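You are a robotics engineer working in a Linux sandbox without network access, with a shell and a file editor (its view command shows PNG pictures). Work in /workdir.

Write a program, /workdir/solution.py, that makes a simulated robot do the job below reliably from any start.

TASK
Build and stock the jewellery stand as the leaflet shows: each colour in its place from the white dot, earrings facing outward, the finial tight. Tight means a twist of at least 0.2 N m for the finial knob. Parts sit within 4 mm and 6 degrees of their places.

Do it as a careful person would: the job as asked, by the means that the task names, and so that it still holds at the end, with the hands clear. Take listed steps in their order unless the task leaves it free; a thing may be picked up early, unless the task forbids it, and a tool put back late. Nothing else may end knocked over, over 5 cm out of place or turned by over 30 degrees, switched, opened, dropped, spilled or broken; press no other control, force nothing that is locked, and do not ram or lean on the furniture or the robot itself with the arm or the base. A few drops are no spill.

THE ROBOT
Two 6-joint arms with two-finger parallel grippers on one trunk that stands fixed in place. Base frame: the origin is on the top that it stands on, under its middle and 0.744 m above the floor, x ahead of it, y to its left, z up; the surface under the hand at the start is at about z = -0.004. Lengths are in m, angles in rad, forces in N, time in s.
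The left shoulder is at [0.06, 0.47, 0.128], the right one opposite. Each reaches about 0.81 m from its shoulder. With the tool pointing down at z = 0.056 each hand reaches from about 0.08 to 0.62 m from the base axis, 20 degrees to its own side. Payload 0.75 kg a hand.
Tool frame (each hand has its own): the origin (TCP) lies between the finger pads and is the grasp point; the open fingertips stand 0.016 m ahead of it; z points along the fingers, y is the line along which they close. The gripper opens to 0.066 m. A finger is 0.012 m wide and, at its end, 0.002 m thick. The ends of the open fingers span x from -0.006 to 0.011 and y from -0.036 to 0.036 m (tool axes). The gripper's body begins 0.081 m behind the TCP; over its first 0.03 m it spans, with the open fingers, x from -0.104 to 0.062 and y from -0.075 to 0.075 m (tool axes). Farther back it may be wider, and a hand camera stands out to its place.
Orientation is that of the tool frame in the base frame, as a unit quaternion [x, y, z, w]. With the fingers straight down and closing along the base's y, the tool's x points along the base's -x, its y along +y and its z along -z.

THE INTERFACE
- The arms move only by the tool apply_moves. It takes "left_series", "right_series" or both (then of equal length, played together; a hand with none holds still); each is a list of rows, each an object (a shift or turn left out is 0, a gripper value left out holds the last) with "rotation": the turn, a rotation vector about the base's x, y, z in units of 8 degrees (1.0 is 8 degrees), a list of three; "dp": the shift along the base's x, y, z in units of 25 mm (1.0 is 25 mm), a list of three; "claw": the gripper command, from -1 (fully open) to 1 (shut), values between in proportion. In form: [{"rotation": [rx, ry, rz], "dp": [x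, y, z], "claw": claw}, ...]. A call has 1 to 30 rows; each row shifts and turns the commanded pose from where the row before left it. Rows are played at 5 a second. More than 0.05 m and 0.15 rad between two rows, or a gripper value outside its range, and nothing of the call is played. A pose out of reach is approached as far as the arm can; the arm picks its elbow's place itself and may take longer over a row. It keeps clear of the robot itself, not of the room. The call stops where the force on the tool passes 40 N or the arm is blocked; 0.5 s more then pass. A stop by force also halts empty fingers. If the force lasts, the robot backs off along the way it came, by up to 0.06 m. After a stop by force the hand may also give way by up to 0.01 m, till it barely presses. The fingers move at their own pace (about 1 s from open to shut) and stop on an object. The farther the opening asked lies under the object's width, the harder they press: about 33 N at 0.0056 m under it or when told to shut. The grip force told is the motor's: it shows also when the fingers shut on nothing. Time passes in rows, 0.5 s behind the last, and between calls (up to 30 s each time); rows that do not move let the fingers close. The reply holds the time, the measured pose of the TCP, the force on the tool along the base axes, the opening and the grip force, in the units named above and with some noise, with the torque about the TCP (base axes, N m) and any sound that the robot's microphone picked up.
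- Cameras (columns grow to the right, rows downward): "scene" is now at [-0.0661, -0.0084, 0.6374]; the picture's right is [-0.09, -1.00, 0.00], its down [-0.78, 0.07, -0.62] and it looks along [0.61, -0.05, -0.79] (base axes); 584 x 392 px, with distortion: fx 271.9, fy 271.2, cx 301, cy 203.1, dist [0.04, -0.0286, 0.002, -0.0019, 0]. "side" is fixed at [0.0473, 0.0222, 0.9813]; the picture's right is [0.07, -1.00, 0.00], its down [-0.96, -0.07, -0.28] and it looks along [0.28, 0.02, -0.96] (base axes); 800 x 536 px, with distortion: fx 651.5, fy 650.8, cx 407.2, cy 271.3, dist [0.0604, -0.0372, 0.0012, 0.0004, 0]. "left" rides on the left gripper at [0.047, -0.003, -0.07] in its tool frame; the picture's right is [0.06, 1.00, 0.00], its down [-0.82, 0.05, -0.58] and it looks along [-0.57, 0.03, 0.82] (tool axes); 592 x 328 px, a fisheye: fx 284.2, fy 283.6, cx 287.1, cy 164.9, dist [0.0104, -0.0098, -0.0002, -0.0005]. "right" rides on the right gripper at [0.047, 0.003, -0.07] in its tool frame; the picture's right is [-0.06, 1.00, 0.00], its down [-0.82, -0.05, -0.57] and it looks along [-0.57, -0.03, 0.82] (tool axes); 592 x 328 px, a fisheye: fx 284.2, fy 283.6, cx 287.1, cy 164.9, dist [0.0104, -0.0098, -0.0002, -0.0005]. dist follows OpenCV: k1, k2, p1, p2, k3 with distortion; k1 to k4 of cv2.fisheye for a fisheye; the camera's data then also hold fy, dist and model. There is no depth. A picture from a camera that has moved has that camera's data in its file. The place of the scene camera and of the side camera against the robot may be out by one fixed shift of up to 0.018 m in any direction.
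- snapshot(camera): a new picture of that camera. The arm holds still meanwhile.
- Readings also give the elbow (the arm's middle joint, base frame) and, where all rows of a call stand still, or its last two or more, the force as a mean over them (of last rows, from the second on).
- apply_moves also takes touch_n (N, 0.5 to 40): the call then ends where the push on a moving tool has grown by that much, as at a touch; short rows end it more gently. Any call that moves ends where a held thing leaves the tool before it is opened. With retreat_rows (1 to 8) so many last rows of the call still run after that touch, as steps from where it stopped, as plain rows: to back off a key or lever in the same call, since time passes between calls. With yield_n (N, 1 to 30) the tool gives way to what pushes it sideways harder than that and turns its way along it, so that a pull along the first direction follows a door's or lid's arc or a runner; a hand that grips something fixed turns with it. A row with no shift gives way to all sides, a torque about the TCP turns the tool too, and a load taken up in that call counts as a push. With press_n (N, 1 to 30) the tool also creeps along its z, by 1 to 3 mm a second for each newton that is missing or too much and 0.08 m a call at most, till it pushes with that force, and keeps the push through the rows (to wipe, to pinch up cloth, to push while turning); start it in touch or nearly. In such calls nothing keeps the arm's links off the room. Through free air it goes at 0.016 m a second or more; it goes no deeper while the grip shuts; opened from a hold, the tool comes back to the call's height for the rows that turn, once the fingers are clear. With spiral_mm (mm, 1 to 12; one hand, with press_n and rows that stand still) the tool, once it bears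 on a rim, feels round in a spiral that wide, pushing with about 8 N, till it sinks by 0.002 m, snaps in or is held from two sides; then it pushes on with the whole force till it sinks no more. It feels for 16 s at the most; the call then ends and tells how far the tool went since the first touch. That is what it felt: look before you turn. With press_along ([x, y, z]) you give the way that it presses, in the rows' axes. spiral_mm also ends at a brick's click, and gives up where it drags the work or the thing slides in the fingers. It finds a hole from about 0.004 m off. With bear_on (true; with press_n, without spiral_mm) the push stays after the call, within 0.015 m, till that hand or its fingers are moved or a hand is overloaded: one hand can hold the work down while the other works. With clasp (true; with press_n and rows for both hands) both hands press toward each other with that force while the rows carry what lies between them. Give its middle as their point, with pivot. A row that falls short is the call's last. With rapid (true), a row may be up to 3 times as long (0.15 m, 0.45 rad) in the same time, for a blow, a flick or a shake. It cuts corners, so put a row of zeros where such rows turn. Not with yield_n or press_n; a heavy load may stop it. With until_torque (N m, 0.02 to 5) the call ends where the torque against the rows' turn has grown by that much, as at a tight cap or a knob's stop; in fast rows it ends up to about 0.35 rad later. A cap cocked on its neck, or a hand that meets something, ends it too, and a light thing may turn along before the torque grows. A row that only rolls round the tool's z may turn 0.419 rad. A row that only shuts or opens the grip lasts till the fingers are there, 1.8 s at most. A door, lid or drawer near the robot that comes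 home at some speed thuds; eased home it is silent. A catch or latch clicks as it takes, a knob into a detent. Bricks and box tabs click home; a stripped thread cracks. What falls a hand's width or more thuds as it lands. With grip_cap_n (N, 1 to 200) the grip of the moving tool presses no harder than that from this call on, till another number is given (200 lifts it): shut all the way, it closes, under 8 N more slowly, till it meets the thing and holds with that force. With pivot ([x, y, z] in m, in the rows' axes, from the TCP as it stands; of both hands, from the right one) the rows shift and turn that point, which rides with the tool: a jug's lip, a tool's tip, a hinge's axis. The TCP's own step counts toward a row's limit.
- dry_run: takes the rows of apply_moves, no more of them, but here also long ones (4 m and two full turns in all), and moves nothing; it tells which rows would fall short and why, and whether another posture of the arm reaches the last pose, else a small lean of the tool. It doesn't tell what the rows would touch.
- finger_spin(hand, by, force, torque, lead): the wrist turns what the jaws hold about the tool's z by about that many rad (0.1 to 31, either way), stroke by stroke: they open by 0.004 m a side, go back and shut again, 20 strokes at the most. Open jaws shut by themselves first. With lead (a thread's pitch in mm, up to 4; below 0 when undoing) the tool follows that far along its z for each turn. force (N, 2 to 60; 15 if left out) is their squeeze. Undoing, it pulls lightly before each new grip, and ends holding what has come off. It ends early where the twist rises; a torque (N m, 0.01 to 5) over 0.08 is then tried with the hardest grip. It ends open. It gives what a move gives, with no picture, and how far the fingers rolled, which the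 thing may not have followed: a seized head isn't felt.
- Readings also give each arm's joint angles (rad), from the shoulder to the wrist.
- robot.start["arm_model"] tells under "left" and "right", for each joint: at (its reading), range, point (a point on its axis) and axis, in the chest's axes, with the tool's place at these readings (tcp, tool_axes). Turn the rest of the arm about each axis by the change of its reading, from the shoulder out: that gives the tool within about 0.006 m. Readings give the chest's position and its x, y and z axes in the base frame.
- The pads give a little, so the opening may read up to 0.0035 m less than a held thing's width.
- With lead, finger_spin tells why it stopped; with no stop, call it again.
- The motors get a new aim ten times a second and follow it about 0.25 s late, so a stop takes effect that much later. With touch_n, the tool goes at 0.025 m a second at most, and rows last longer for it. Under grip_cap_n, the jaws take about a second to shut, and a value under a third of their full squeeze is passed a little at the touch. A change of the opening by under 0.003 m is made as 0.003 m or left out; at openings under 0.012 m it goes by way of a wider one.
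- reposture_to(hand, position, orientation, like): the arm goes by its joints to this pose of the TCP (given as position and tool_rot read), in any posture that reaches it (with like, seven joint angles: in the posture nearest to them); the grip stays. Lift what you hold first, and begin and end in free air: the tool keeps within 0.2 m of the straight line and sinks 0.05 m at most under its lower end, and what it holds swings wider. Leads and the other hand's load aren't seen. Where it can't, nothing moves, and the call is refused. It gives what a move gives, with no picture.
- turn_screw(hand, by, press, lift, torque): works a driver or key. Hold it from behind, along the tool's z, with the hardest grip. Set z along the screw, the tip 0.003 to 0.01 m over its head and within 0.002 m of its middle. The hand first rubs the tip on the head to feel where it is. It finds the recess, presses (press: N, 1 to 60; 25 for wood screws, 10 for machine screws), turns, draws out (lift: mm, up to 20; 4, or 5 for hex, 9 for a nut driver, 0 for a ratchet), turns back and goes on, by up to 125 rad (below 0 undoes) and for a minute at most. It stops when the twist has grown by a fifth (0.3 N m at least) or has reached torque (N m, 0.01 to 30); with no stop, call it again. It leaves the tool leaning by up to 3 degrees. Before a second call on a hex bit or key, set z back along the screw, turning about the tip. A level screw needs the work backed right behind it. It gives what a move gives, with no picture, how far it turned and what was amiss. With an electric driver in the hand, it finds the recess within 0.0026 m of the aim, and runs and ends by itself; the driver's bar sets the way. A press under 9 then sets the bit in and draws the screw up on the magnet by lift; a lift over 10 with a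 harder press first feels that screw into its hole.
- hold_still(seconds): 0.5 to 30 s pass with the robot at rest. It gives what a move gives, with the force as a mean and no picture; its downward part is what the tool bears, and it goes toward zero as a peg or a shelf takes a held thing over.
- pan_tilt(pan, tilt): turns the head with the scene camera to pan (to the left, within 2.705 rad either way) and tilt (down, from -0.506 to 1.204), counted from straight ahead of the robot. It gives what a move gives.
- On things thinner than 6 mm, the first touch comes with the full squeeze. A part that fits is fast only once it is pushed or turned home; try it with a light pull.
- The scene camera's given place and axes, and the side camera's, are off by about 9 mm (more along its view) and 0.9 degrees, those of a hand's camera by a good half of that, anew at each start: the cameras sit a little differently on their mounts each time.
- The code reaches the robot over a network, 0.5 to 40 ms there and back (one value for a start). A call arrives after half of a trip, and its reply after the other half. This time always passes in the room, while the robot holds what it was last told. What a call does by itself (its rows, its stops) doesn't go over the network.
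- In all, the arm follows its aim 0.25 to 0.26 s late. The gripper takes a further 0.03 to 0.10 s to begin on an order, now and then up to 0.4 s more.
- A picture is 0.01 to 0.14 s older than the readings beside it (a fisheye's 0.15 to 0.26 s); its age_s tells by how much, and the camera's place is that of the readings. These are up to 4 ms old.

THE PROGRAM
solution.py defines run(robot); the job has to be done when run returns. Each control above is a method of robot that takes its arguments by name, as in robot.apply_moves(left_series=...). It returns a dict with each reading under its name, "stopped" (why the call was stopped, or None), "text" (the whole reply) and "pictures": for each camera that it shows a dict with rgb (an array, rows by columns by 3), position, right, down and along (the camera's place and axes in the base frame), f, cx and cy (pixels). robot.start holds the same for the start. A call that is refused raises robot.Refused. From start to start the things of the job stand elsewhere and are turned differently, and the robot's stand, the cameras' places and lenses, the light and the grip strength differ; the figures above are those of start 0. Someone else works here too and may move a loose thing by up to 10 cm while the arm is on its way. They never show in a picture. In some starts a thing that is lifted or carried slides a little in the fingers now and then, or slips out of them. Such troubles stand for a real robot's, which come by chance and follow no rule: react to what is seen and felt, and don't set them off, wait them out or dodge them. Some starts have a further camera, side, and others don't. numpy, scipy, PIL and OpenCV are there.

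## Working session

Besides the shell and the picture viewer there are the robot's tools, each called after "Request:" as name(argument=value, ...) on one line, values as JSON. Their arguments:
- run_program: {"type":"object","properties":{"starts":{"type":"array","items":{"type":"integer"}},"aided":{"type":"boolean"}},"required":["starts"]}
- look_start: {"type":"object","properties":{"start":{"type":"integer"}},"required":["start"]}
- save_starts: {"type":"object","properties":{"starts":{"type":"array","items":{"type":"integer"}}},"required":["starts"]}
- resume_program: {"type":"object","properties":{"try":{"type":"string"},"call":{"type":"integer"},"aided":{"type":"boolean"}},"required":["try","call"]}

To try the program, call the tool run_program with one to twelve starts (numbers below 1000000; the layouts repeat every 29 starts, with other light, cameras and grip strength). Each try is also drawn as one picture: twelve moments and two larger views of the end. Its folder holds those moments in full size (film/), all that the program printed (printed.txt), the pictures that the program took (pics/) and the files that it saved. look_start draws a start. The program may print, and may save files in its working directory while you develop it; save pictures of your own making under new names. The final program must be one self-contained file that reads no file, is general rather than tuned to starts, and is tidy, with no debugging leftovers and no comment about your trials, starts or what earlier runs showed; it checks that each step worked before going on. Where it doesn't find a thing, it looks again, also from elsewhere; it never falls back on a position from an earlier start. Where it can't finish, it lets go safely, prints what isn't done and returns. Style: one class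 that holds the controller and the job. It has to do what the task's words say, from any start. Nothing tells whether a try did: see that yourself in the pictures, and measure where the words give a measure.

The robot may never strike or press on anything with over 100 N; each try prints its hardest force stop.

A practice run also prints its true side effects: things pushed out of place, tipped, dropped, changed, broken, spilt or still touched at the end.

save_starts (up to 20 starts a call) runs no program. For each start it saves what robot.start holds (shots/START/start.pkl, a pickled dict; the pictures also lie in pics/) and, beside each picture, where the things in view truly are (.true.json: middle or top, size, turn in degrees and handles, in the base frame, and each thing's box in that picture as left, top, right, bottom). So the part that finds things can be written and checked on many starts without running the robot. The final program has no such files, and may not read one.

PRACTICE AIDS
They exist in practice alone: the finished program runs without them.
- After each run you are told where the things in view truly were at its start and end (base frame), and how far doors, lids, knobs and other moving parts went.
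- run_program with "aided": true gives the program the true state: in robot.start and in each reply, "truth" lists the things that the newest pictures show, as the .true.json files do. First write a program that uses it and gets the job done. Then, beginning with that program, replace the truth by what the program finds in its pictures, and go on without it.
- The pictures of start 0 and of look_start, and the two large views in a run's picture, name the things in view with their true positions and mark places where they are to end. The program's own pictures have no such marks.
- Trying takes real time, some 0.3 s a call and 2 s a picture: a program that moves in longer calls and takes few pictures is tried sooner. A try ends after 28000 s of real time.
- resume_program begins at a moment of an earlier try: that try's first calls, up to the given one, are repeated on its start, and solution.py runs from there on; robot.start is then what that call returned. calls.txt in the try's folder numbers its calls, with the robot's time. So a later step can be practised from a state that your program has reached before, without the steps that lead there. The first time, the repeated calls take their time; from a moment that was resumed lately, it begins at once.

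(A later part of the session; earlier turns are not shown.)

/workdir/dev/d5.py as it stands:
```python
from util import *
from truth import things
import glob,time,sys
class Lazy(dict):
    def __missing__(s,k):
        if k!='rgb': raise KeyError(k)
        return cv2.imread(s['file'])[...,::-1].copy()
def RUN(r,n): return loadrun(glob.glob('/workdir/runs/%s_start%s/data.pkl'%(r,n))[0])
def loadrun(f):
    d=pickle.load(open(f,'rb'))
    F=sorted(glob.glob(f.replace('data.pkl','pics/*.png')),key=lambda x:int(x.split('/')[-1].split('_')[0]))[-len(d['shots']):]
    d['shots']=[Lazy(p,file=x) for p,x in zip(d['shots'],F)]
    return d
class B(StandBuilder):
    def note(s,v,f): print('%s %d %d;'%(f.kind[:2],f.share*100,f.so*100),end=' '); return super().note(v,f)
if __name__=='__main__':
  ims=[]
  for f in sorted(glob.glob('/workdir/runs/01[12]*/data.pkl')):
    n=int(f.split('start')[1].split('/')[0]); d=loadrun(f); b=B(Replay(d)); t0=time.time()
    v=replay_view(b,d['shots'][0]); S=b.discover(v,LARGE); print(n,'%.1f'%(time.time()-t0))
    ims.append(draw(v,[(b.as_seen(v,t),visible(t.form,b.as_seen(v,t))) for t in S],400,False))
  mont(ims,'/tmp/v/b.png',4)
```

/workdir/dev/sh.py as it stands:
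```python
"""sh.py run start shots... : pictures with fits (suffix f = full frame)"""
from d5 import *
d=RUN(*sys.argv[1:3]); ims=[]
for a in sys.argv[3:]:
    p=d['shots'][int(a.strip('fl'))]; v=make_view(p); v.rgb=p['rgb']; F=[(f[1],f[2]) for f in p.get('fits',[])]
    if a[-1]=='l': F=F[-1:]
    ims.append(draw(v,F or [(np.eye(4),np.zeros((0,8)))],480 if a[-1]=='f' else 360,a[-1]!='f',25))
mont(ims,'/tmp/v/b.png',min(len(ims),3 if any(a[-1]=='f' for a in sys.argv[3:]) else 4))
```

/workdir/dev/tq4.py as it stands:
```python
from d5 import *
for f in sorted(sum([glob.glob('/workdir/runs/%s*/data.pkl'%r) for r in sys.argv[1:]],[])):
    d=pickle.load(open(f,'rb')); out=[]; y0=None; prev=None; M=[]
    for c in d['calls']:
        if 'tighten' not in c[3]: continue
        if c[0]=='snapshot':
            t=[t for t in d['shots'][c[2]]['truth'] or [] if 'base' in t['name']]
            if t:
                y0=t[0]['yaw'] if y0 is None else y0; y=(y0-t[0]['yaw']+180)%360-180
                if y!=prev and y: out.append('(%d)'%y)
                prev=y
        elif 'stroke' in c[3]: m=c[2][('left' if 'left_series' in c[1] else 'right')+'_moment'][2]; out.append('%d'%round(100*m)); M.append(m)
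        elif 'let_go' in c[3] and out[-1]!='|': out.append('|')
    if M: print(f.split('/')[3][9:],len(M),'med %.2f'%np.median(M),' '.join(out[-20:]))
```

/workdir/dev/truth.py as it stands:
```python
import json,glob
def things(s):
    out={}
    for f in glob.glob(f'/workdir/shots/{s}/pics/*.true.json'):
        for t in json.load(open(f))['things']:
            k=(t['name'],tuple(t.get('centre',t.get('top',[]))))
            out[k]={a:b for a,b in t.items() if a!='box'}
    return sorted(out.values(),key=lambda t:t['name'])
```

Request:
run_program(starts=[210,211,212,213,214,215,216,217,218,219,220,221], aided=true)

```text
start 210: the program ran to its end; ended at 1853 s after 1030 calls; force stops 0; side effects: none; picture: runs/049_start210/film.png
truly, at the start (base frame, m): jewellery stand base middle [0.29, 0.062, 0.012], turned 180.0 degrees; stand post middle [0.531, -0.345, 0.096], turned 175.0 degrees; ring tier middle [0.41, 0.27, 0.029], turned 103.0 degrees; header sign middle [0.475, 0.049, 0.012], turned 113.0 degrees; ring cone middle [0.261, -0.13, 0.023], turned 26.0 degrees; resin ring middle [0.309, -0.093, 0.004], turned 161.0 degrees; ring cone middle [0.432, -0.06, 0.023], turned -44.0 degrees; resin ring middle [0.533, -0.102, 0.004], turned 26.0 degrees; ring cone middle [0.2, -0.115, 0.023], turned -91.0 degrees; resin ring middle [0.233, -0.227, 0.004], turned 26.0 degrees; ring cone middle [0.49, -0.288, 0.023], turned -64.0 degrees; resin ring middle [0.633, -0.192, 0.004], turned -7.0 degrees; drop earring card middle [0.297, 0.34, 0.033], turned -86.0 degrees; drop earring card middle [0.256, 0.267, 0.033], turned -86.0 degrees; drop earring card middle [0.245, 0.406, 0.033], turned -86.0 degrees; drop earring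 card middle [0.302, 0.271, 0.033], turned -86.0 degrees
truly, at the end (base frame, m): jewellery stand base middle [0.29, 0.062, 0.012], turned 178.0 degrees; stand post middle [0.29, 0.062, 0.102], turned 179.0 degrees; ring tier middle [0.29, 0.062, 0.134], turned 88.0 degrees; header sign middle [0.29, 0.062, 0.177], turned 177.0 degrees; ring cone middle [0.32, 0.091, 0.13], turned 6.0 degrees; resin ring middle [0.321, 0.091, 0.127], turned 112.0 degrees; ring cone middle [0.259, 0.033, 0.13], turned -83.0 degrees; resin ring middle [0.26, 0.091, 0.127], turned -29.0 degrees; ring cone middle [0.26, 0.092, 0.13], turned -64.0 degrees; resin ring middle [0.259, 0.032, 0.127], turned 143.0 degrees; ring cone middle [0.319, 0.031, 0.13], turned -44.0 degrees; resin ring middle [0.318, 0.031, 0.127], turned 46.0 degrees; drop earring card middle [0.327, 0.122, 0.038], turned 148.0 degrees; drop earring card middle [0.257, 0.124, 0.038], turned -152.0 degrees; drop earring card middle [0.219, 0.064, 0.038], turned -92.0 degrees; drop earring card middle [0.253, 0.002, 0.038], turned -32.0 degrees
post: the fingers missed it; yellow ring: it is not where it was seen; yellow ring: it cannot be found; fitted 18 cpu 104

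start 211: the program ran to its end; ended at 1734 s after 999 calls; force stops 0; side effects: none; picture: runs/049_start211/film.png
truly, at the start (base frame, m): jewellery stand base middle [0.19, 0.131, 0.008], turned -106.0 degrees; stand post middle [0.412, 0.085, 0.095], turned -9.0 degrees; ring tier middle [0.43, 0.366, 0.026], turned 100.0 degrees; header sign middle [0.348, 0.15, 0.008], turned -84.0 degrees; ring cone middle [0.307, -0.129, 0.02], turned -32.0 degrees; resin ring middle [0.352, -0.286, 0.0], turned 98.0 degrees; ring cone middle [0.192, -0.109, 0.02], turned -85.0 degrees; resin ring middle [0.269, -0.078, 0.0], turned -4.0 degrees; ring cone middle [0.282, -0.278, 0.02], turned -151.0 degrees; resin ring middle [0.454, 0.04, 0.0], turned 178.0 degrees; ring cone middle [0.435, -0.194, 0.02], turned -94.0 degrees; resin ring middle [0.49, 0.137, 0.0], turned -78.0 degrees; drop earring card middle [0.271, 0.392, 0.03], turned -122.0 degrees; drop earring card middle [0.192, 0.356, 0.03], turned -122.0 degrees; drop earring card middle [0.268, 0.478, 0.03], turned -122.0 degrees; drop earring card middle [0.232, 0.331, 0.03], turned -122.0 degrees
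truly, at the end (base frame, m): jewellery stand base middle [0.19, 0.13, 0.008], turned -107.0 degrees; stand post middle [0.19, 0.13, 0.101], turned -16.0 degrees; ring tier middle [0.19, 0.13, 0.135], turned -107.0 degrees; header sign middle [0.19, 0.131, 0.179], turned -106.0 degrees; ring cone middle [0.169, 0.169, 0.131], turned -47.0 degrees; resin ring middle [0.17, 0.168, 0.127], turned 52.0 degrees; ring cone middle [0.229, 0.151, 0.131], turned -169.0 degrees; resin ring middle [0.151, 0.111, 0.127], turned -79.0 degrees; ring cone middle [0.211, 0.091, 0.131], turned 154.0 degrees; resin ring middle [0.211, 0.09, 0.127], turned -19.0 degrees; ring cone middle [0.151, 0.11, 0.131], turned -116.0 degrees; resin ring middle [0.228, 0.151, 0.127], turned -57.0 degrees; drop earring card middle [0.14, 0.183, 0.035], turned -137.0 degrees; drop earring card middle [0.119, 0.113, 0.035], turned -76.0 degrees; drop earring card middle [0.169, 0.06, 0.035], turned -17.0 degrees; drop earring card middle [0.24, 0.077, 0.035], turned 43.0 degrees
fitted 18 cpu 97

start 212: the program ran to its end; ended at 2191 s after 1158 calls; force stops 0; side effects: none; picture: runs/049_start212/film.png
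truly, at the start (base frame, m): jewellery stand base middle [0.177, -0.002, 0.009], turned 96.0 degrees; stand post middle [0.46, -0.201, 0.09], turned 29.0 degrees; ring tier middle [0.406, 0.293, 0.025], turned 88.0 degrees; header sign middle [0.45, 0.1, 0.009], turned -81.0 degrees; ring cone middle [0.21, -0.201, 0.02], turned -78.0 degrees; resin ring middle [0.178, -0.247, 0.001], turned -26.0 degrees; ring cone middle [0.313, -0.302, 0.006], turned 179.0 degrees; resin ring middle [0.239, -0.313, 0.001], turned 142.0 degrees; ring cone middle [0.453, -0.283, 0.02], turned -164.0 degrees; resin ring middle [0.423, -0.29, 0.001], turned -33.0 degrees; ring cone middle [0.205, -0.153, 0.02], turned -13.0 degrees; resin ring middle [0.266, -0.175, 0.001], turned -52.0 degrees; drop earring card middle [0.268, 0.298, 0.029], turned -79.0 degrees; drop earring card middle [0.238, 0.224, 0.029], turned -79.0 degrees; drop earring card middle [0.211, 0.355, 0.029], turned -79.0 degrees; drop earring card middle [0.281, 0.233, 0.029], turned -79.0 degrees
truly, at the end (base frame, m): jewellery stand base middle [0.177, -0.003, 0.009], turned 94.0 degrees; stand post middle [0.177, -0.003, 0.095], turned -86.0 degrees; ring tier middle [0.177, -0.003, 0.126], turned -86.0 degrees; header sign middle [0.177, -0.004, 0.167], turned 93.0 degrees; ring cone middle [0.15, -0.034, 0.123], turned -50.0 degrees; resin ring middle [0.207, -0.03, 0.119], turned 82.0 degrees; ring cone middle [0.204, 0.028, 0.123], turned 77.0 degrees; resin ring middle [0.204, 0.029, 0.119], turned -124.0 degrees; ring cone middle [0.207, -0.03, 0.123], turned 138.0 degrees; resin ring middle [0.147, 0.023, 0.119], turned -170.0 degrees; ring cone middle [0.146, 0.023, 0.123], turned 179.0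 degrees; resin ring middle [0.15, -0.034, 0.119], turned -56.0 degrees; drop earring card middle [0.236, -0.032, 0.034], turned 64.0 degrees; drop earring card middle [0.232, 0.035, 0.034], turned 124.0 degrees; drop earring card middle [0.173, 0.066, 0.034], turned -176.0 degrees; drop earring card middle [0.116, 0.026, 0.034], turned -116.0 degrees
sign: it slipped from the fingers; finial: it slipped from the fingers; fitted 18 cpu 169

start 213: the program ran to its end; ended at 1940 s after 1107 calls; force stops 0; side effects: none; picture: runs/049_start213/film.png
truly, at the start (base frame, m): jewellery stand base middle [0.35, 0.113, 0.005], turned -96.0 degrees; stand post middle [0.337, -0.165, 0.09], turned 175.0 degrees; ring tier middle [0.463, 0.358, 0.022], turned -66.0 degrees; header sign middle [0.506, 0.047, 0.005], turned -83.0 degrees; ring cone middle [0.247, -0.035, 0.017], turned -164.0 degrees; resin ring middle [0.596, -0.092, -0.003], turned -170.0 degrees; ring cone middle [0.312, -0.267, 0.017], turned 63.0 degrees; resin ring middle [0.511, -0.244, -0.003], turned 86.0 degrees; ring cone middle [0.333, -0.317, 0.017], turned 61.0 degrees; resin ring middle [0.312, -0.115, -0.003], turned -83.0 degrees; ring cone middle [0.411, 0.022, 0.002], turned -72.0 degrees; resin ring middle [0.314, -0.02, -0.003], turned 118.0 degrees; drop earring card middle [0.326, 0.401, 0.026], turned -78.0 degrees; drop earring card middle [0.295, 0.323, 0.026], turned -78.0 degrees; drop earring card middle [0.266, 0.46, 0.026], turned -78.0 degrees; drop earring card middle [0.34, 0.333, 0.026], turned -78.0 degrees
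truly, at the end (base frame, m): jewellery stand base middle [0.349, 0.113, 0.005], turned -98.0 degrees; stand post middle [0.349, 0.113, 0.095], turned -99.0 degrees; ring tier middle [0.349, 0.113, 0.128], turned -8.0 degrees; header sign middle [0.349, 0.114, 0.171], turned -100.0 degrees; ring cone middle [0.323, 0.148, 0.124], turned -7.0 degrees; resin ring middle [0.323, 0.147, 0.12], turned 80.0 degrees; ring cone middle [0.374, 0.079, 0.124], turned -165.0 degrees; resin ring middle [0.314, 0.087, 0.12], turned 80.0 degrees; ring cone middle [0.314, 0.088, 0.124], turned -134.0 degrees; resin ring middle [0.374, 0.079, 0.12], turned -69.0 degrees; ring cone middle [0.383, 0.139, 0.124], turned -157.0 degrees; resin ring middle [0.383, 0.138, 0.12], turned -18.0 degrees; drop earring card middle [0.294, 0.157, 0.031], turned -128.0 degrees; drop earring card middle [0.283, 0.086, 0.031], turned -68.0 degrees; drop earring card middle [0.34, 0.043, 0.031], turned -7.0 degrees; drop earring card middle [0.405, 0.069, 0.031], turned 52.0 degrees
fitted 18 cpu 109

start 214: the program ran to its end; ended at 1423 s after 738 calls; force stops 0; side effects: none; picture: runs/049_start214/film.png
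truly, at the start (base frame, m): jewellery stand base middle [0.305, 0.077, 0.011], turned -98.0 degrees; stand post middle [0.49, -0.265, 0.095], turned 39.0 degrees; ring tier middle [0.386, 0.434, 0.028], turned 91.0 degrees; header sign middle [0.456, 0.152, 0.011], turned -64.0 degrees; ring cone middle [0.237, -0.084, 0.023], turned -41.0 degrees; resin ring middle [0.291, -0.258, 0.003], turned 158.0 degrees; ring cone middle [0.301, -0.121, 0.023], turned -142.0 degrees; resin ring middle [0.114, 0.024, 0.003], turned -122.0 degrees; ring cone middle [0.243, -0.279, 0.023], turned 34.0 degrees; resin ring middle [0.471, -0.274, 0.003], turned -147.0 degrees; ring cone middle [0.182, -0.3, 0.023], turned -173.0 degrees; resin ring middle [0.313, -0.07, 0.003], turned 18.0 degrees; drop earring card middle [0.27, 0.317, 0.032], turned -82.0 degrees; drop earring card middle [0.234, 0.242, 0.032], turned -82.0 degrees; drop earring card middle [0.215, 0.379, 0.032], turned -82.0 degrees; drop earring card middle [0.279, 0.249, 0.032], turned -82.0 degrees
truly, at the end (base frame, m): jewellery stand base middle [0.305, 0.077, 0.011], turned -98.0 degrees; stand post middle [0.305, 0.077, 0.1], turned 172.0 degrees; ring tier middle [0.305, 0.077, 0.133], turned 172.0 degrees; header sign middle [0.305, 0.077, 0.175], turned 82.0 degrees; ring cone middle [0.28, 0.111, 0.129], turned 3.0 degrees; resin ring middle [0.279, 0.112, 0.125], turned -112.0 degrees; ring cone middle [0.339, 0.103, 0.129], turned 164.0 degrees; resin ring middle [0.272, 0.053, 0.125], turned -180.0 degrees; ring cone middle [0.272, 0.052, 0.129], turned 177.0 degrees; resin ring middle [0.329, 0.044, 0.125], turned -162.0 degrees; ring cone middle [0.33, 0.044, 0.129], turned 0.0 degrees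; resin ring middle [0.339, 0.104, 0.125], turned -43.0 degrees; drop earring card middle [0.25, 0.119, 0.037], turned -128.0 degrees; drop earring card middle [0.241, 0.05, 0.037], turned -67.0 degrees; drop earring card middle [0.296, 0.007, 0.037], turned -7.0 degrees; drop earring card middle [0.36, 0.033, 0.037], turned 52.0 degrees
teal ring: it is not where it was seen; teal ring: it cannot be found; finial: it slipped from the fingers; finial: neither hand can bring it there; finial: neither hand can bring it there; finial: neither hand can bring it there; finial: neither hand can bring it there; finial: neither hand can bring it there; finial: neither hand can bring it there; finial: neither hand can bring it there; finial: neither hand can bring it there; finial: neither hand can bring it there; Stopped at: finial (neither hand can bring it there). Not done: finial, tightening the finial.
fitted 17 cpu 116

start 215: the program ran to its end; ended at 2191 s after 1159 calls; force stops 0; side effects: none; picture: runs/049_start215/film.png
truly, at the start (base frame, m): jewellery stand base middle [0.252, 0.073, 0.011], turned 99.0 degrees; stand post middle [0.341, -0.251, 0.092], turned 103.0 degrees; ring tier middle [0.429, 0.316, 0.027], turned -74.0 degrees; header sign middle [0.472, 0.133, 0.01], turned -95.0 degrees; ring cone middle [0.506, -0.284, 0.022], turned 30.0 degrees; resin ring middle [0.338, -0.066, 0.003], turned 55.0 degrees; ring cone middle [0.322, -0.053, 0.022], turned 12.0 degrees; resin ring middle [0.28, -0.168, 0.003], turned -17.0 degrees; ring cone middle [0.554, -0.157, 0.022], turned -2.0 degrees; resin ring middle [0.569, -0.198, 0.003], turned -133.0 degrees; ring cone middle [0.241, -0.086, 0.022], turned 114.0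 degrees; resin ring middle [0.406, 0.016, 0.003], turned 153.0 degrees; drop earring card middle [0.265, 0.348, 0.031], turned -58.0 degrees; drop earring card middle [0.263, 0.268, 0.031], turned -58.0 degrees; drop earring card middle [0.192, 0.382, 0.031], turned -58.0 degrees; drop earring card middle [0.301, 0.291, 0.031], turned -58.0 degrees
truly, at the end (base frame, m): jewellery stand base middle [0.254, 0.072, 0.011], turned 85.0 degrees; stand post middle [0.254, 0.072, 0.097], turned 85.0 degrees; ring tier middle [0.253, 0.072, 0.129], turned 85.0 degrees; header sign middle [0.253, 0.072, 0.17], turned 84.0 degrees; ring cone middle [0.222, 0.046, 0.125], turned 84.0 degrees; resin ring middle [0.28, 0.042, 0.121], turned 42.0 degrees; ring cone middle [0.285, 0.098, 0.125], turned -7.0 degrees; resin ring middle [0.285, 0.099, 0.121], turned 75.0 degrees; ring cone middle [0.28, 0.041, 0.125], turned 10.0 degrees; resin ring middle [0.227, 0.104, 0.121], turned 177.0 degrees; ring cone middle [0.227, 0.103, 0.125], turned 121.0 degrees; resin ring middle [0.222, 0.045, 0.121], turned 153.0 degrees; drop earring card middle [0.309, 0.034, 0.036], turned 55.0 degrees; drop earring card middle [0.315, 0.101, 0.036], turned 115.0 degrees; drop earring card middle [0.259, 0.14, 0.036], turned 175.0 degrees; drop earring card middle [0.198, 0.111, 0.036], turned -125.0 degrees
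fitted 18 cpu 155

start 216: the program ran to its end; ended at 1989 s after 1118 calls; force stops 0; side effects: none; picture: runs/049_start216/film.png
truly, at the start (base frame, m): jewellery stand base middle [0.32, 0.023, 0.003], turned -169.0 degrees; stand post middle [0.54, -0.298, 0.084], turned -133.0 degrees; ring tier middle [0.415, 0.312, 0.019], turned 1.0 degrees; header sign middle [0.462, 0.021, 0.003], turned -70.0 degrees; ring cone middle [0.432, -0.38, 0.014], turned -20.0 degrees; resin ring middle [0.146, -0.297, -0.005], turned -165.0 degrees; ring cone middle [0.243, -0.126, 0.014], turned -40.0 degrees; resin ring middle [0.313, -0.31, -0.005], turned 115.0 degrees; ring cone middle [0.366, -0.371, 0.014], turned -66.0 degrees; resin ring middle [0.378, -0.107, -0.005], turned 9.0 degrees; ring cone middle [0.45, -0.111, 0.014], turned 164.0 degrees; resin ring middle [0.629, -0.317, -0.005], turned 10.0 degrees; drop earring card middle [0.241, 0.273, 0.023], turned -78.0 degrees; drop earring card middle [0.212, 0.198, 0.023], turned -78.0 degrees; drop earring card middle [0.183, 0.329, 0.023], turned -78.0 degrees; drop earring card middle [0.255, 0.207, 0.023], turned -78.0 degrees
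truly, at the end (base frame, m): jewellery stand base middle [0.319, 0.024, 0.003], turned -178.0 degrees; stand post middle [0.32, 0.024, 0.09], turned 3.0 degrees; ring tier middle [0.319, 0.024, 0.121], turned -177.0 degrees; header sign middle [0.32, 0.024, 0.162], turned 2.0 degrees; ring cone middle [0.292, -0.006, 0.117], turned 6.0 degrees; resin ring middle [0.346, 0.053, 0.113], turned 63.0 degrees; ring cone middle [0.347, 0.054, 0.117], turned -121.0 degrees; resin ring middle [0.288, 0.05, 0.113], turned -122.0 degrees; ring cone middle [0.289, 0.051, 0.117], turned 34.0 degrees; resin ring middle [0.292, -0.007, 0.113], turned -69.0 degrees; ring cone middle [0.35, -0.004, 0.117], turned -171.0 degrees; resin ring middle [0.351, -0.004, 0.113], turned 59.0 degrees; drop earring card middle [0.351, 0.084, 0.028], turned 152.0 degrees; drop earring card middle [0.283, 0.081, 0.028], turned -148.0 degrees; drop earring card middle [0.251, 0.02, 0.028], turned -88.0 degrees; drop earring card middle [0.288, -0.037, 0.028], turned -28.0 degrees
fitted 18 cpu 104

start 217: the program ran to its end; ended at 1834 s after 1002 calls; force stops 0; side effects: none; picture: runs/049_start217/film.png
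truly, at the start (base frame, m): jewellery stand base middle [0.195, -0.025, 0.011], turned -129.0 degrees; stand post middle [0.35, -0.331, 0.096], turned 145.0 degrees; ring tier middle [0.42, 0.356, 0.029], turned -35.0 degrees; header sign middle [0.508, -0.199, 0.011], turned -107.0 degrees; ring cone middle [0.418, 0.095, 0.023], turned 6.0 degrees; resin ring middle [0.387, -0.41, 0.003], turned 173.0 degrees; ring cone middle [0.269, -0.217, 0.023], turned -120.0 degrees; resin ring middle [0.359, 0.047, 0.003], turned 138.0 degrees; ring cone middle [0.379, 0.101, 0.023], turned -99.0 degrees; resin ring middle [0.437, -0.322, 0.003], turned 65.0 degrees; ring cone middle [0.383, -0.022, 0.023], turned 78.0 degrees; resin ring middle [0.603, -0.209, 0.003], turned 42.0 degrees; drop earring card middle [0.259, 0.255, 0.033], turned -60.0 degrees; drop earring card middle [0.254, 0.171, 0.033], turned -60.0 degrees; drop earring card middle [0.184, 0.292, 0.033], turned -60.0 degrees; drop earring card middle [0.295, 0.195, 0.033], turned -60.0 degrees
truly, at the end (base frame, m): jewellery stand base middle [0.194, -0.025, 0.011], turned -130.0 degrees; stand post middle [0.194, -0.025, 0.102], turned 141.0 degrees; ring tier middle [0.194, -0.025, 0.134], turned 50.0 degrees; header sign middle [0.194, -0.025, 0.177], turned 51.0 degrees; ring cone middle [0.19, 0.018, 0.131], turned 108.0 degrees; resin ring middle [0.19, 0.017, 0.127], turned 90.0 degrees; ring cone middle [0.198, -0.067, 0.131], turned 170.0 degrees; resin ring middle [0.152, -0.029, 0.127], turned 92.0 degrees; ring cone middle [0.152, -0.028, 0.131], turned 94.0 degrees; resin ring middle [0.199, -0.067, 0.127], turned 70.0 degrees; ring cone middle [0.236, -0.021, 0.131], turned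 -52.0 degrees; resin ring middle [0.236, -0.021, 0.127], turned 2.0 degrees; drop earring card middle [0.17, 0.042, 0.037], turned -160.0 degrees; drop earring card middle [0.124, -0.013, 0.037], turned -100.0 degrees; drop earring card middle [0.148, -0.079, 0.037], turned -40.0 degrees; drop earring card middle [0.219, -0.091, 0.037], turned 20.0 degrees
white ring: it is not where it was seen; white ring: it cannot be found; fitted 18 cpu 120

start 218: the program ran to its end; ended at 1723 s after 980 calls; force stops 0; side effects: none; picture: runs/049_start218/film.png
truly, at the start (base frame, m): jewellery stand base middle [0.188, 0.005, 0.007], turned 162.0 degrees; stand post middle [0.434, 0.088, 0.091], turned 7.0 degrees; ring tier middle [0.482, 0.266, 0.024], turned 165.0 degrees; header sign middle [0.575, -0.239, 0.007], turned -151.0 degrees; ring cone middle [0.352, 0.094, 0.018], turned -21.0 degrees; resin ring middle [0.299, -0.19, -0.001], turned 42.0 degrees; ring cone middle [0.192, -0.327, 0.018], turned 31.0 degrees; resin ring middle [0.184, 0.155, -0.001], turned -102.0 degrees; ring cone middle [0.238, -0.244, 0.018], turned 100.0 degrees; resin ring middle [0.517, -0.375, -0.001], turned -41.0 degrees; ring cone middle [0.317, -0.368, 0.018], turned 172.0 degrees; resin ring middle [0.215, -0.289, -0.001], turned 57.0 degrees; drop earring card middle [0.332, 0.303, 0.028], turned -69.0 degrees; drop earring card middle [0.314, 0.221, 0.028], turned -69.0 degrees; drop earring card middle [0.264, 0.351, 0.028], turned -69.0 degrees; drop earring card middle [0.357, 0.238, 0.028], turned -69.0 degrees
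truly, at the end (base frame, m): jewellery stand base middle [0.188, 0.004, 0.007], turned 161.0 degrees; stand post middle [0.189, 0.004, 0.097], turned 71.0 degrees; ring tier middle [0.188, 0.004, 0.13], turned 71.0 degrees; header sign middle [0.188, 0.004, 0.172], turned -21.0 degrees; ring cone middle [0.169, 0.042, 0.126], turned 87.0 degrees; resin ring middle [0.227, 0.023, 0.122], turned -150.0 degrees; ring cone middle [0.207, -0.033, 0.126], turned 101.0 degrees; resin ring middle [0.169, 0.043, 0.122], turned -127.0 degrees; ring cone middle [0.15, -0.014, 0.126], turned 81.0 degrees; resin ring middle [0.15, -0.015, 0.122], turned 83.0 degrees; ring cone middle [0.226, 0.023, 0.126], turned -8.0 degrees; resin ring middle [0.207, -0.034, 0.122], turned 1.0 degrees; drop earring card middle [0.241, 0.051, 0.033], turned 131.0 degrees; drop earring card middle [0.175, 0.074, 0.033], turned -169.0 degrees; drop earring card middle [0.121, 0.027, 0.033], turned -109.0 degrees; drop earring card middle [0.135, -0.042, 0.033], turned -49.0 degrees
fitted 18 cpu 99

start 219: the program ran to its end; ended at 1835 s after 1027 calls; force stops 0; side effects: none; picture: runs/049_start219/film.png
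truly, at the start (base frame, m): jewellery stand base middle [0.224, -0.048, 0.009], turned 155.0 degrees; stand post middle [0.58, -0.35, 0.093], turned -82.0 degrees; ring tier middle [0.468, 0.19, 0.026], turned -72.0 degrees; header sign middle [0.528, -0.224, 0.009], turned -122.0 degrees; ring cone middle [0.229, -0.226, 0.021], turned 16.0 degrees; resin ring middle [0.344, -0.415, 0.001], turned -92.0 degrees; ring cone middle [0.506, -0.069, 0.021], turned 54.0 degrees; resin ring middle [0.464, 0.077, 0.001], turned -165.0 degrees; ring cone middle [0.507, -0.313, 0.006], turned -74.0 degrees; resin ring middle [0.325, -0.35, 0.001], turned 12.0 degrees; ring cone middle [0.253, -0.284, 0.021], turned 95.0 degrees; resin ring middle [0.44, -0.023, 0.001], turned -66.0 degrees; drop earring card middle [0.358, 0.261, 0.03], turned -94.0 degrees; drop earring card middle [0.307, 0.196, 0.03], turned -94.0 degrees; drop earring card middle [0.317, 0.333, 0.03], turned -94.0 degrees; drop earring card middle [0.353, 0.193, 0.03], turned -94.0 degrees
truly, at the end (base frame, m): jewellery stand base middle [0.224, -0.048, 0.009], turned 156.0 degrees; stand post middle [0.225, -0.048, 0.098], turned -24.0 degrees; ring tier middle [0.225, -0.048, 0.131], turned 155.0 degrees; header sign middle [0.224, -0.049, 0.173], turned 155.0 degrees; ring cone middle [0.211, -0.009, 0.127], turned -105.0 degrees; resin ring middle [0.264, -0.034, 0.123], turned -123.0 degrees; ring cone middle [0.186, -0.063, 0.127], turned 67.0 degrees; resin ring middle [0.211, -0.008, 0.123], turned 5.0 degrees; ring cone middle [0.239, -0.088, 0.127], turned -37.0 degrees; resin ring middle [0.185, -0.062, 0.123], turned -94.0 degrees; ring cone middle [0.264, -0.034, 0.127], turned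 -41.0 degrees; resin ring middle [0.24, -0.087, 0.123], turned 19.0 degrees; drop earring card middle [0.281, -0.007, 0.035], turned 126.0 degrees; drop earring card middle [0.218, 0.022, 0.035], turned -174.0 degrees; drop earring card middle [0.161, -0.019, 0.035], turned -114.0 degrees; drop earring card middle [0.168, -0.089, 0.035], turned -55.0 degrees
post: the right arm cannot reach; fitted 18 cpu 106

start 220: the program ran to its end; ended at 1663 s after 939 calls; force stops 0; side effects: none; picture: runs/049_start220/film.png
truly, at the start (base frame, m): jewellery stand base middle [0.23, 0.054, 0.01], turned 80.0 degrees; stand post middle [0.364, 0.075, 0.092], turned -81.0 degrees; ring tier middle [0.373, 0.275, 0.027], turned 153.0 degrees; header sign middle [0.363, -0.072, 0.01], turned -96.0 degrees; ring cone middle [0.47, -0.243, 0.021], turned -62.0 degrees; resin ring middle [0.423, -0.263, 0.002], turned -88.0 degrees; ring cone middle [0.172, -0.235, 0.021], turned 95.0 degrees; resin ring middle [0.086, -0.154, 0.002], turned 91.0 degrees; ring cone middle [0.419, -0.305, 0.021], turned -107.0 degrees; resin ring middle [0.445, -0.047, 0.002], turned -97.0 degrees; ring cone middle [0.164, -0.108, 0.021], turned -120.0 degrees; resin ring middle [0.22, -0.126, 0.002], turned 72.0 degrees; drop earring card middle [0.204, 0.284, 0.031], turned -91.0 degrees; drop earring card middle [0.157, 0.218, 0.031], turned -91.0 degrees; drop earring card middle [0.161, 0.352, 0.031], turned -91.0 degrees; drop earring card middle [0.202, 0.216, 0.031], turned -91.0 degrees
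truly, at the end (base frame, m): jewellery stand base middle [0.231, 0.054, 0.01], turned 78.0 degrees; stand post middle [0.231, 0.054, 0.097], turned -12.0 degrees; ring tier middle [0.231, 0.054, 0.129], turned -103.0 degrees; header sign middle [0.231, 0.054, 0.17], turned -103.0 degrees; ring cone middle [0.266, 0.076, 0.125], turned 8.0 degrees; resin ring middle [0.252, 0.018, 0.121], turned 154.0 degrees; ring cone middle [0.252, 0.019, 0.125], turned -16.0 degrees; resin ring middle [0.267, 0.076, 0.121], turned 42.0 degrees; ring cone middle [0.196, 0.033, 0.125], turned 22.0 degrees; resin ring middle [0.21, 0.088, 0.121], turned -134.0 degrees; ring cone middle [0.209, 0.089, 0.125], turned -113.0 degrees; resin ring middle [0.197, 0.034, 0.121], turned -113.0 degrees; drop earring card middle [0.281, 0.007, 0.035], turned 48.0 degrees; drop earring card middle [0.296, 0.075, 0.035], turned 108.0 degrees; drop earring card middle [0.246, 0.121, 0.035], turned 168.0 degrees; drop earring card middle [0.18, 0.1, 0.035], turned -132.0 degrees
fitted 18 cpu 91

start 221: the program ran to its end; ended at 1849 s after 1039 calls; force stops 0; side effects: none; picture: runs/049_start221/film.png
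truly, at the start (base frame, m): jewellery stand base middle [0.366, 0.047, 0.011], turned -93.0 degrees; stand post middle [0.545, -0.22, 0.097], turned 100.0 degrees; ring tier middle [0.464, 0.264, 0.029], turned -75.0 degrees; header sign middle [0.501, 0.088, 0.011], turned -105.0 degrees; ring cone middle [0.217, -0.213, 0.023], turned 164.0 degrees; resin ring middle [0.356, -0.334, 0.003], turned 170.0 degrees; ring cone middle [0.419, -0.353, 0.023], turned -147.0 degrees; resin ring middle [0.152, -0.156, 0.003], turned 137.0 degrees; ring cone middle [0.306, -0.267, 0.023], turned -62.0 degrees; resin ring middle [0.332, -0.421, 0.003], turned 123.0 degrees; ring cone middle [0.417, -0.308, 0.023], turned -175.0 degrees; resin ring middle [0.22, 0.099, 0.003], turned -63.0 degrees; drop earring card middle [0.281, 0.318, 0.033], turned -105.0 degrees; drop earring card middle [0.218, 0.261, 0.033], turned -105.0 degrees; drop earring card middle [0.253, 0.398, 0.033], turned -105.0 degrees; drop earring card middle [0.263, 0.249, 0.033], turned -105.0 degrees
truly, at the end (base frame, m): jewellery stand base middle [0.365, 0.047, 0.011], turned -95.0 degrees; stand post middle [0.365, 0.047, 0.103], turned 175.0 degrees; ring tier middle [0.365, 0.047, 0.136], turned -95.0 degrees; header sign middle [0.365, 0.048, 0.18], turned -95.0 degrees; ring cone middle [0.398, 0.075, 0.132], turned 149.0 degrees; resin ring middle [0.336, 0.08, 0.128], turned 74.0 degrees; ring cone middle [0.337, 0.081, 0.132], turned 149.0 degrees; resin ring middle [0.333, 0.019, 0.128], turned 50.0 degrees; ring cone middle [0.332, 0.02, 0.132], turned 128.0 degrees; resin ring middle [0.393, 0.015, 0.128], turned 9.0 degrees; ring cone middle [0.393, 0.014, 0.132], turned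 177.0 degrees; resin ring middle [0.397, 0.076, 0.128], turned -180.0 degrees; drop earring card middle [0.306, 0.089, 0.038], turned -125.0 degrees; drop earring card middle [0.299, 0.017, 0.038], turned -65.0 degrees; drop earring card middle [0.359, -0.026, 0.038], turned -5.0 degrees; drop earring card middle [0.425, 0.006, 0.038], turned 54.0 degrees
yellow ring: it is not where it was seen; yellow ring: it cannot be found; fitted 18 cpu 100
```

```bash
cd /workdir/dev; python tw.py 049; python tq4.py 049; grep -h "square" ../runs/049*/log.txt | sed 's/.*M //' | tr '\n' ' '; echo; grep -n "TROUBLE\|FORGET\|FALLEN\|PICK finial\|tumble" ../runs/049_start214/log.txt | tail -18 | head -10; python - <<'P'
from d5 import *
d=RUN('049','214'); print(len(d['shots'])); print([t for t in d['shots'][-1]['truth'] if 'fin' in t['name']])
P
python sh.py 049 214 -1f
```

```text
049_start210 before [1. 2. 1.] after [ 1.  0. -1.] est [-0.7  0.4 -1. ] worst ring 2.8 -> 2.3
049_start211 before [ 0. -1.  0.] after [1. 0. 1.] est [ 0.4 -0.1  0.9] worst ring 2.8 -> 1.6
049_start212 before [0. 0. 0.] after [ 0.  0. -1.] est [ 0.1 -0.5 -0.3] worst ring 1.4 -> 1.3
049_start213 before [0. 2. 0.] after [-1.  0. -2.] est [-1.2 -0.7 -2. ] worst ring 2.4 -> 1.1
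049_start215 before [1. 0. 0.] after [ 0.  0. -1.] est [-0.5  0.  -0.9] worst ring 1.2 -> 1.4
049_start216 before [0. 0. 0.] after [1. 1. 0.] est [-0.3  0.  -1. ] worst ring 2.2 -> 2.2
049_start217 before [0. 0. 1.] after [1. 0. 1.] est [ 0.4 -0.5  0.6] worst ring 1.4 -> 1.3
049_start218 before [1. 2. 0.] after [ 0.  0. -2.] est [-1.3  0.1 -2.9] worst ring 2.8 -> 0.8
049_start219 before [1. 1. 1.] after [ 0. -1. -1.] est [ 0.1 -0.5 -0.2] worst ring 1.3 -> 2.2
049_start220 before [-1. -2. -2.] after [ 0. -1. -1.] est [-0.7 -0.7 -1. ] worst ring 2.8 -> 2.5
049_start221 before [0. 1. 1.] after [0. 0. 0.] est [ 0.1  0.2 -0.4] worst ring 2.4 -> 1.6
[0.11 0.34] [0.86 1.31] 0 0 11
[-0.07  0.11] [0.77 1.  ] 0 0 11
210 125 med 0.06 6 | 5 6 6 -1 5 4 2 10 23 28 37 | 25 35 32 (2) 30 |
211 162 med 0.04 5 10 4 4 6 | 2 3 12 26 19 27 37 29 13 21 | 24 32 |
212 143 med 0.04 5 0 | 4 17 30 (1) 16 13 30 22 (2) | 22 17 31 19 16 28 |
213 176 med 0.04 | 8 4 3 4 4 2 5 8 24 31 31 (1) | 21 34 25 22 30 |
215 160 med 0.05 3 3 4 2 4 | 11 2 7 8 11 22 33 31 (4) 41 (8) 41 (14) |
216 165 med 0.05 | 10 1 4 3 7 15 | 22 27 24 24 36 29 29 (4) 25 (8) 30 |
217 129 med 0.04 7 4 4 4 7 3 3 3 | 11 5 4 7 8 30 33 34 34 (1) |
218 146 med 0.05 | 8 7 6 8 7 6 19 21 26 34 35 24 25 | 29 27 37 (1) |
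219 126 med 0.06 6 | 8 4 4 3 4 6 7 3 6 7 | 8 21 29 36 38 30 |
220 137 med 0.04 3 7 17 12 21 26 27 14 22 34 22 15 27 | 25 (2) 19 16 27 |
221 128 med 0.06 6 | 5 3 2 5 8 14 | (1) 21 26 27 33 38 28 43 34 (2) |
0.01 -0.08 -0.02 -0.03 -0.02 -0.02 -0.03 0.01 -0.06 -0.02 -0.03 
765:559 t1046 TROUBLE teal ring it is not where it was seen
767:566 t1065 FORGET ring teal [0.12 0.03 0.  ]
768:566 t1065 TROUBLE teal ring it cannot be found
1013:692 t1298 PICK finial None right tilt -30 w27 h21
1022:701 t1312 FORGET finial None [ 0.48 -0.1   0.04]
1023:701 t1312 TROUBLE finial it slipped from the fingers
1026:709 t1338   tumble [ 0.44 -0.15  0.03] tilt 140 #182
1027:719 t1379   tumble [ 0.44 -0.15  0.03] tilt 141 #185
1028:719 t1379 FALLEN finial [ 0.44 -0.15  0.03] tilt 141
1033:721 t1388 TROUBLE finial neither hand can bring it there
195
[]
```

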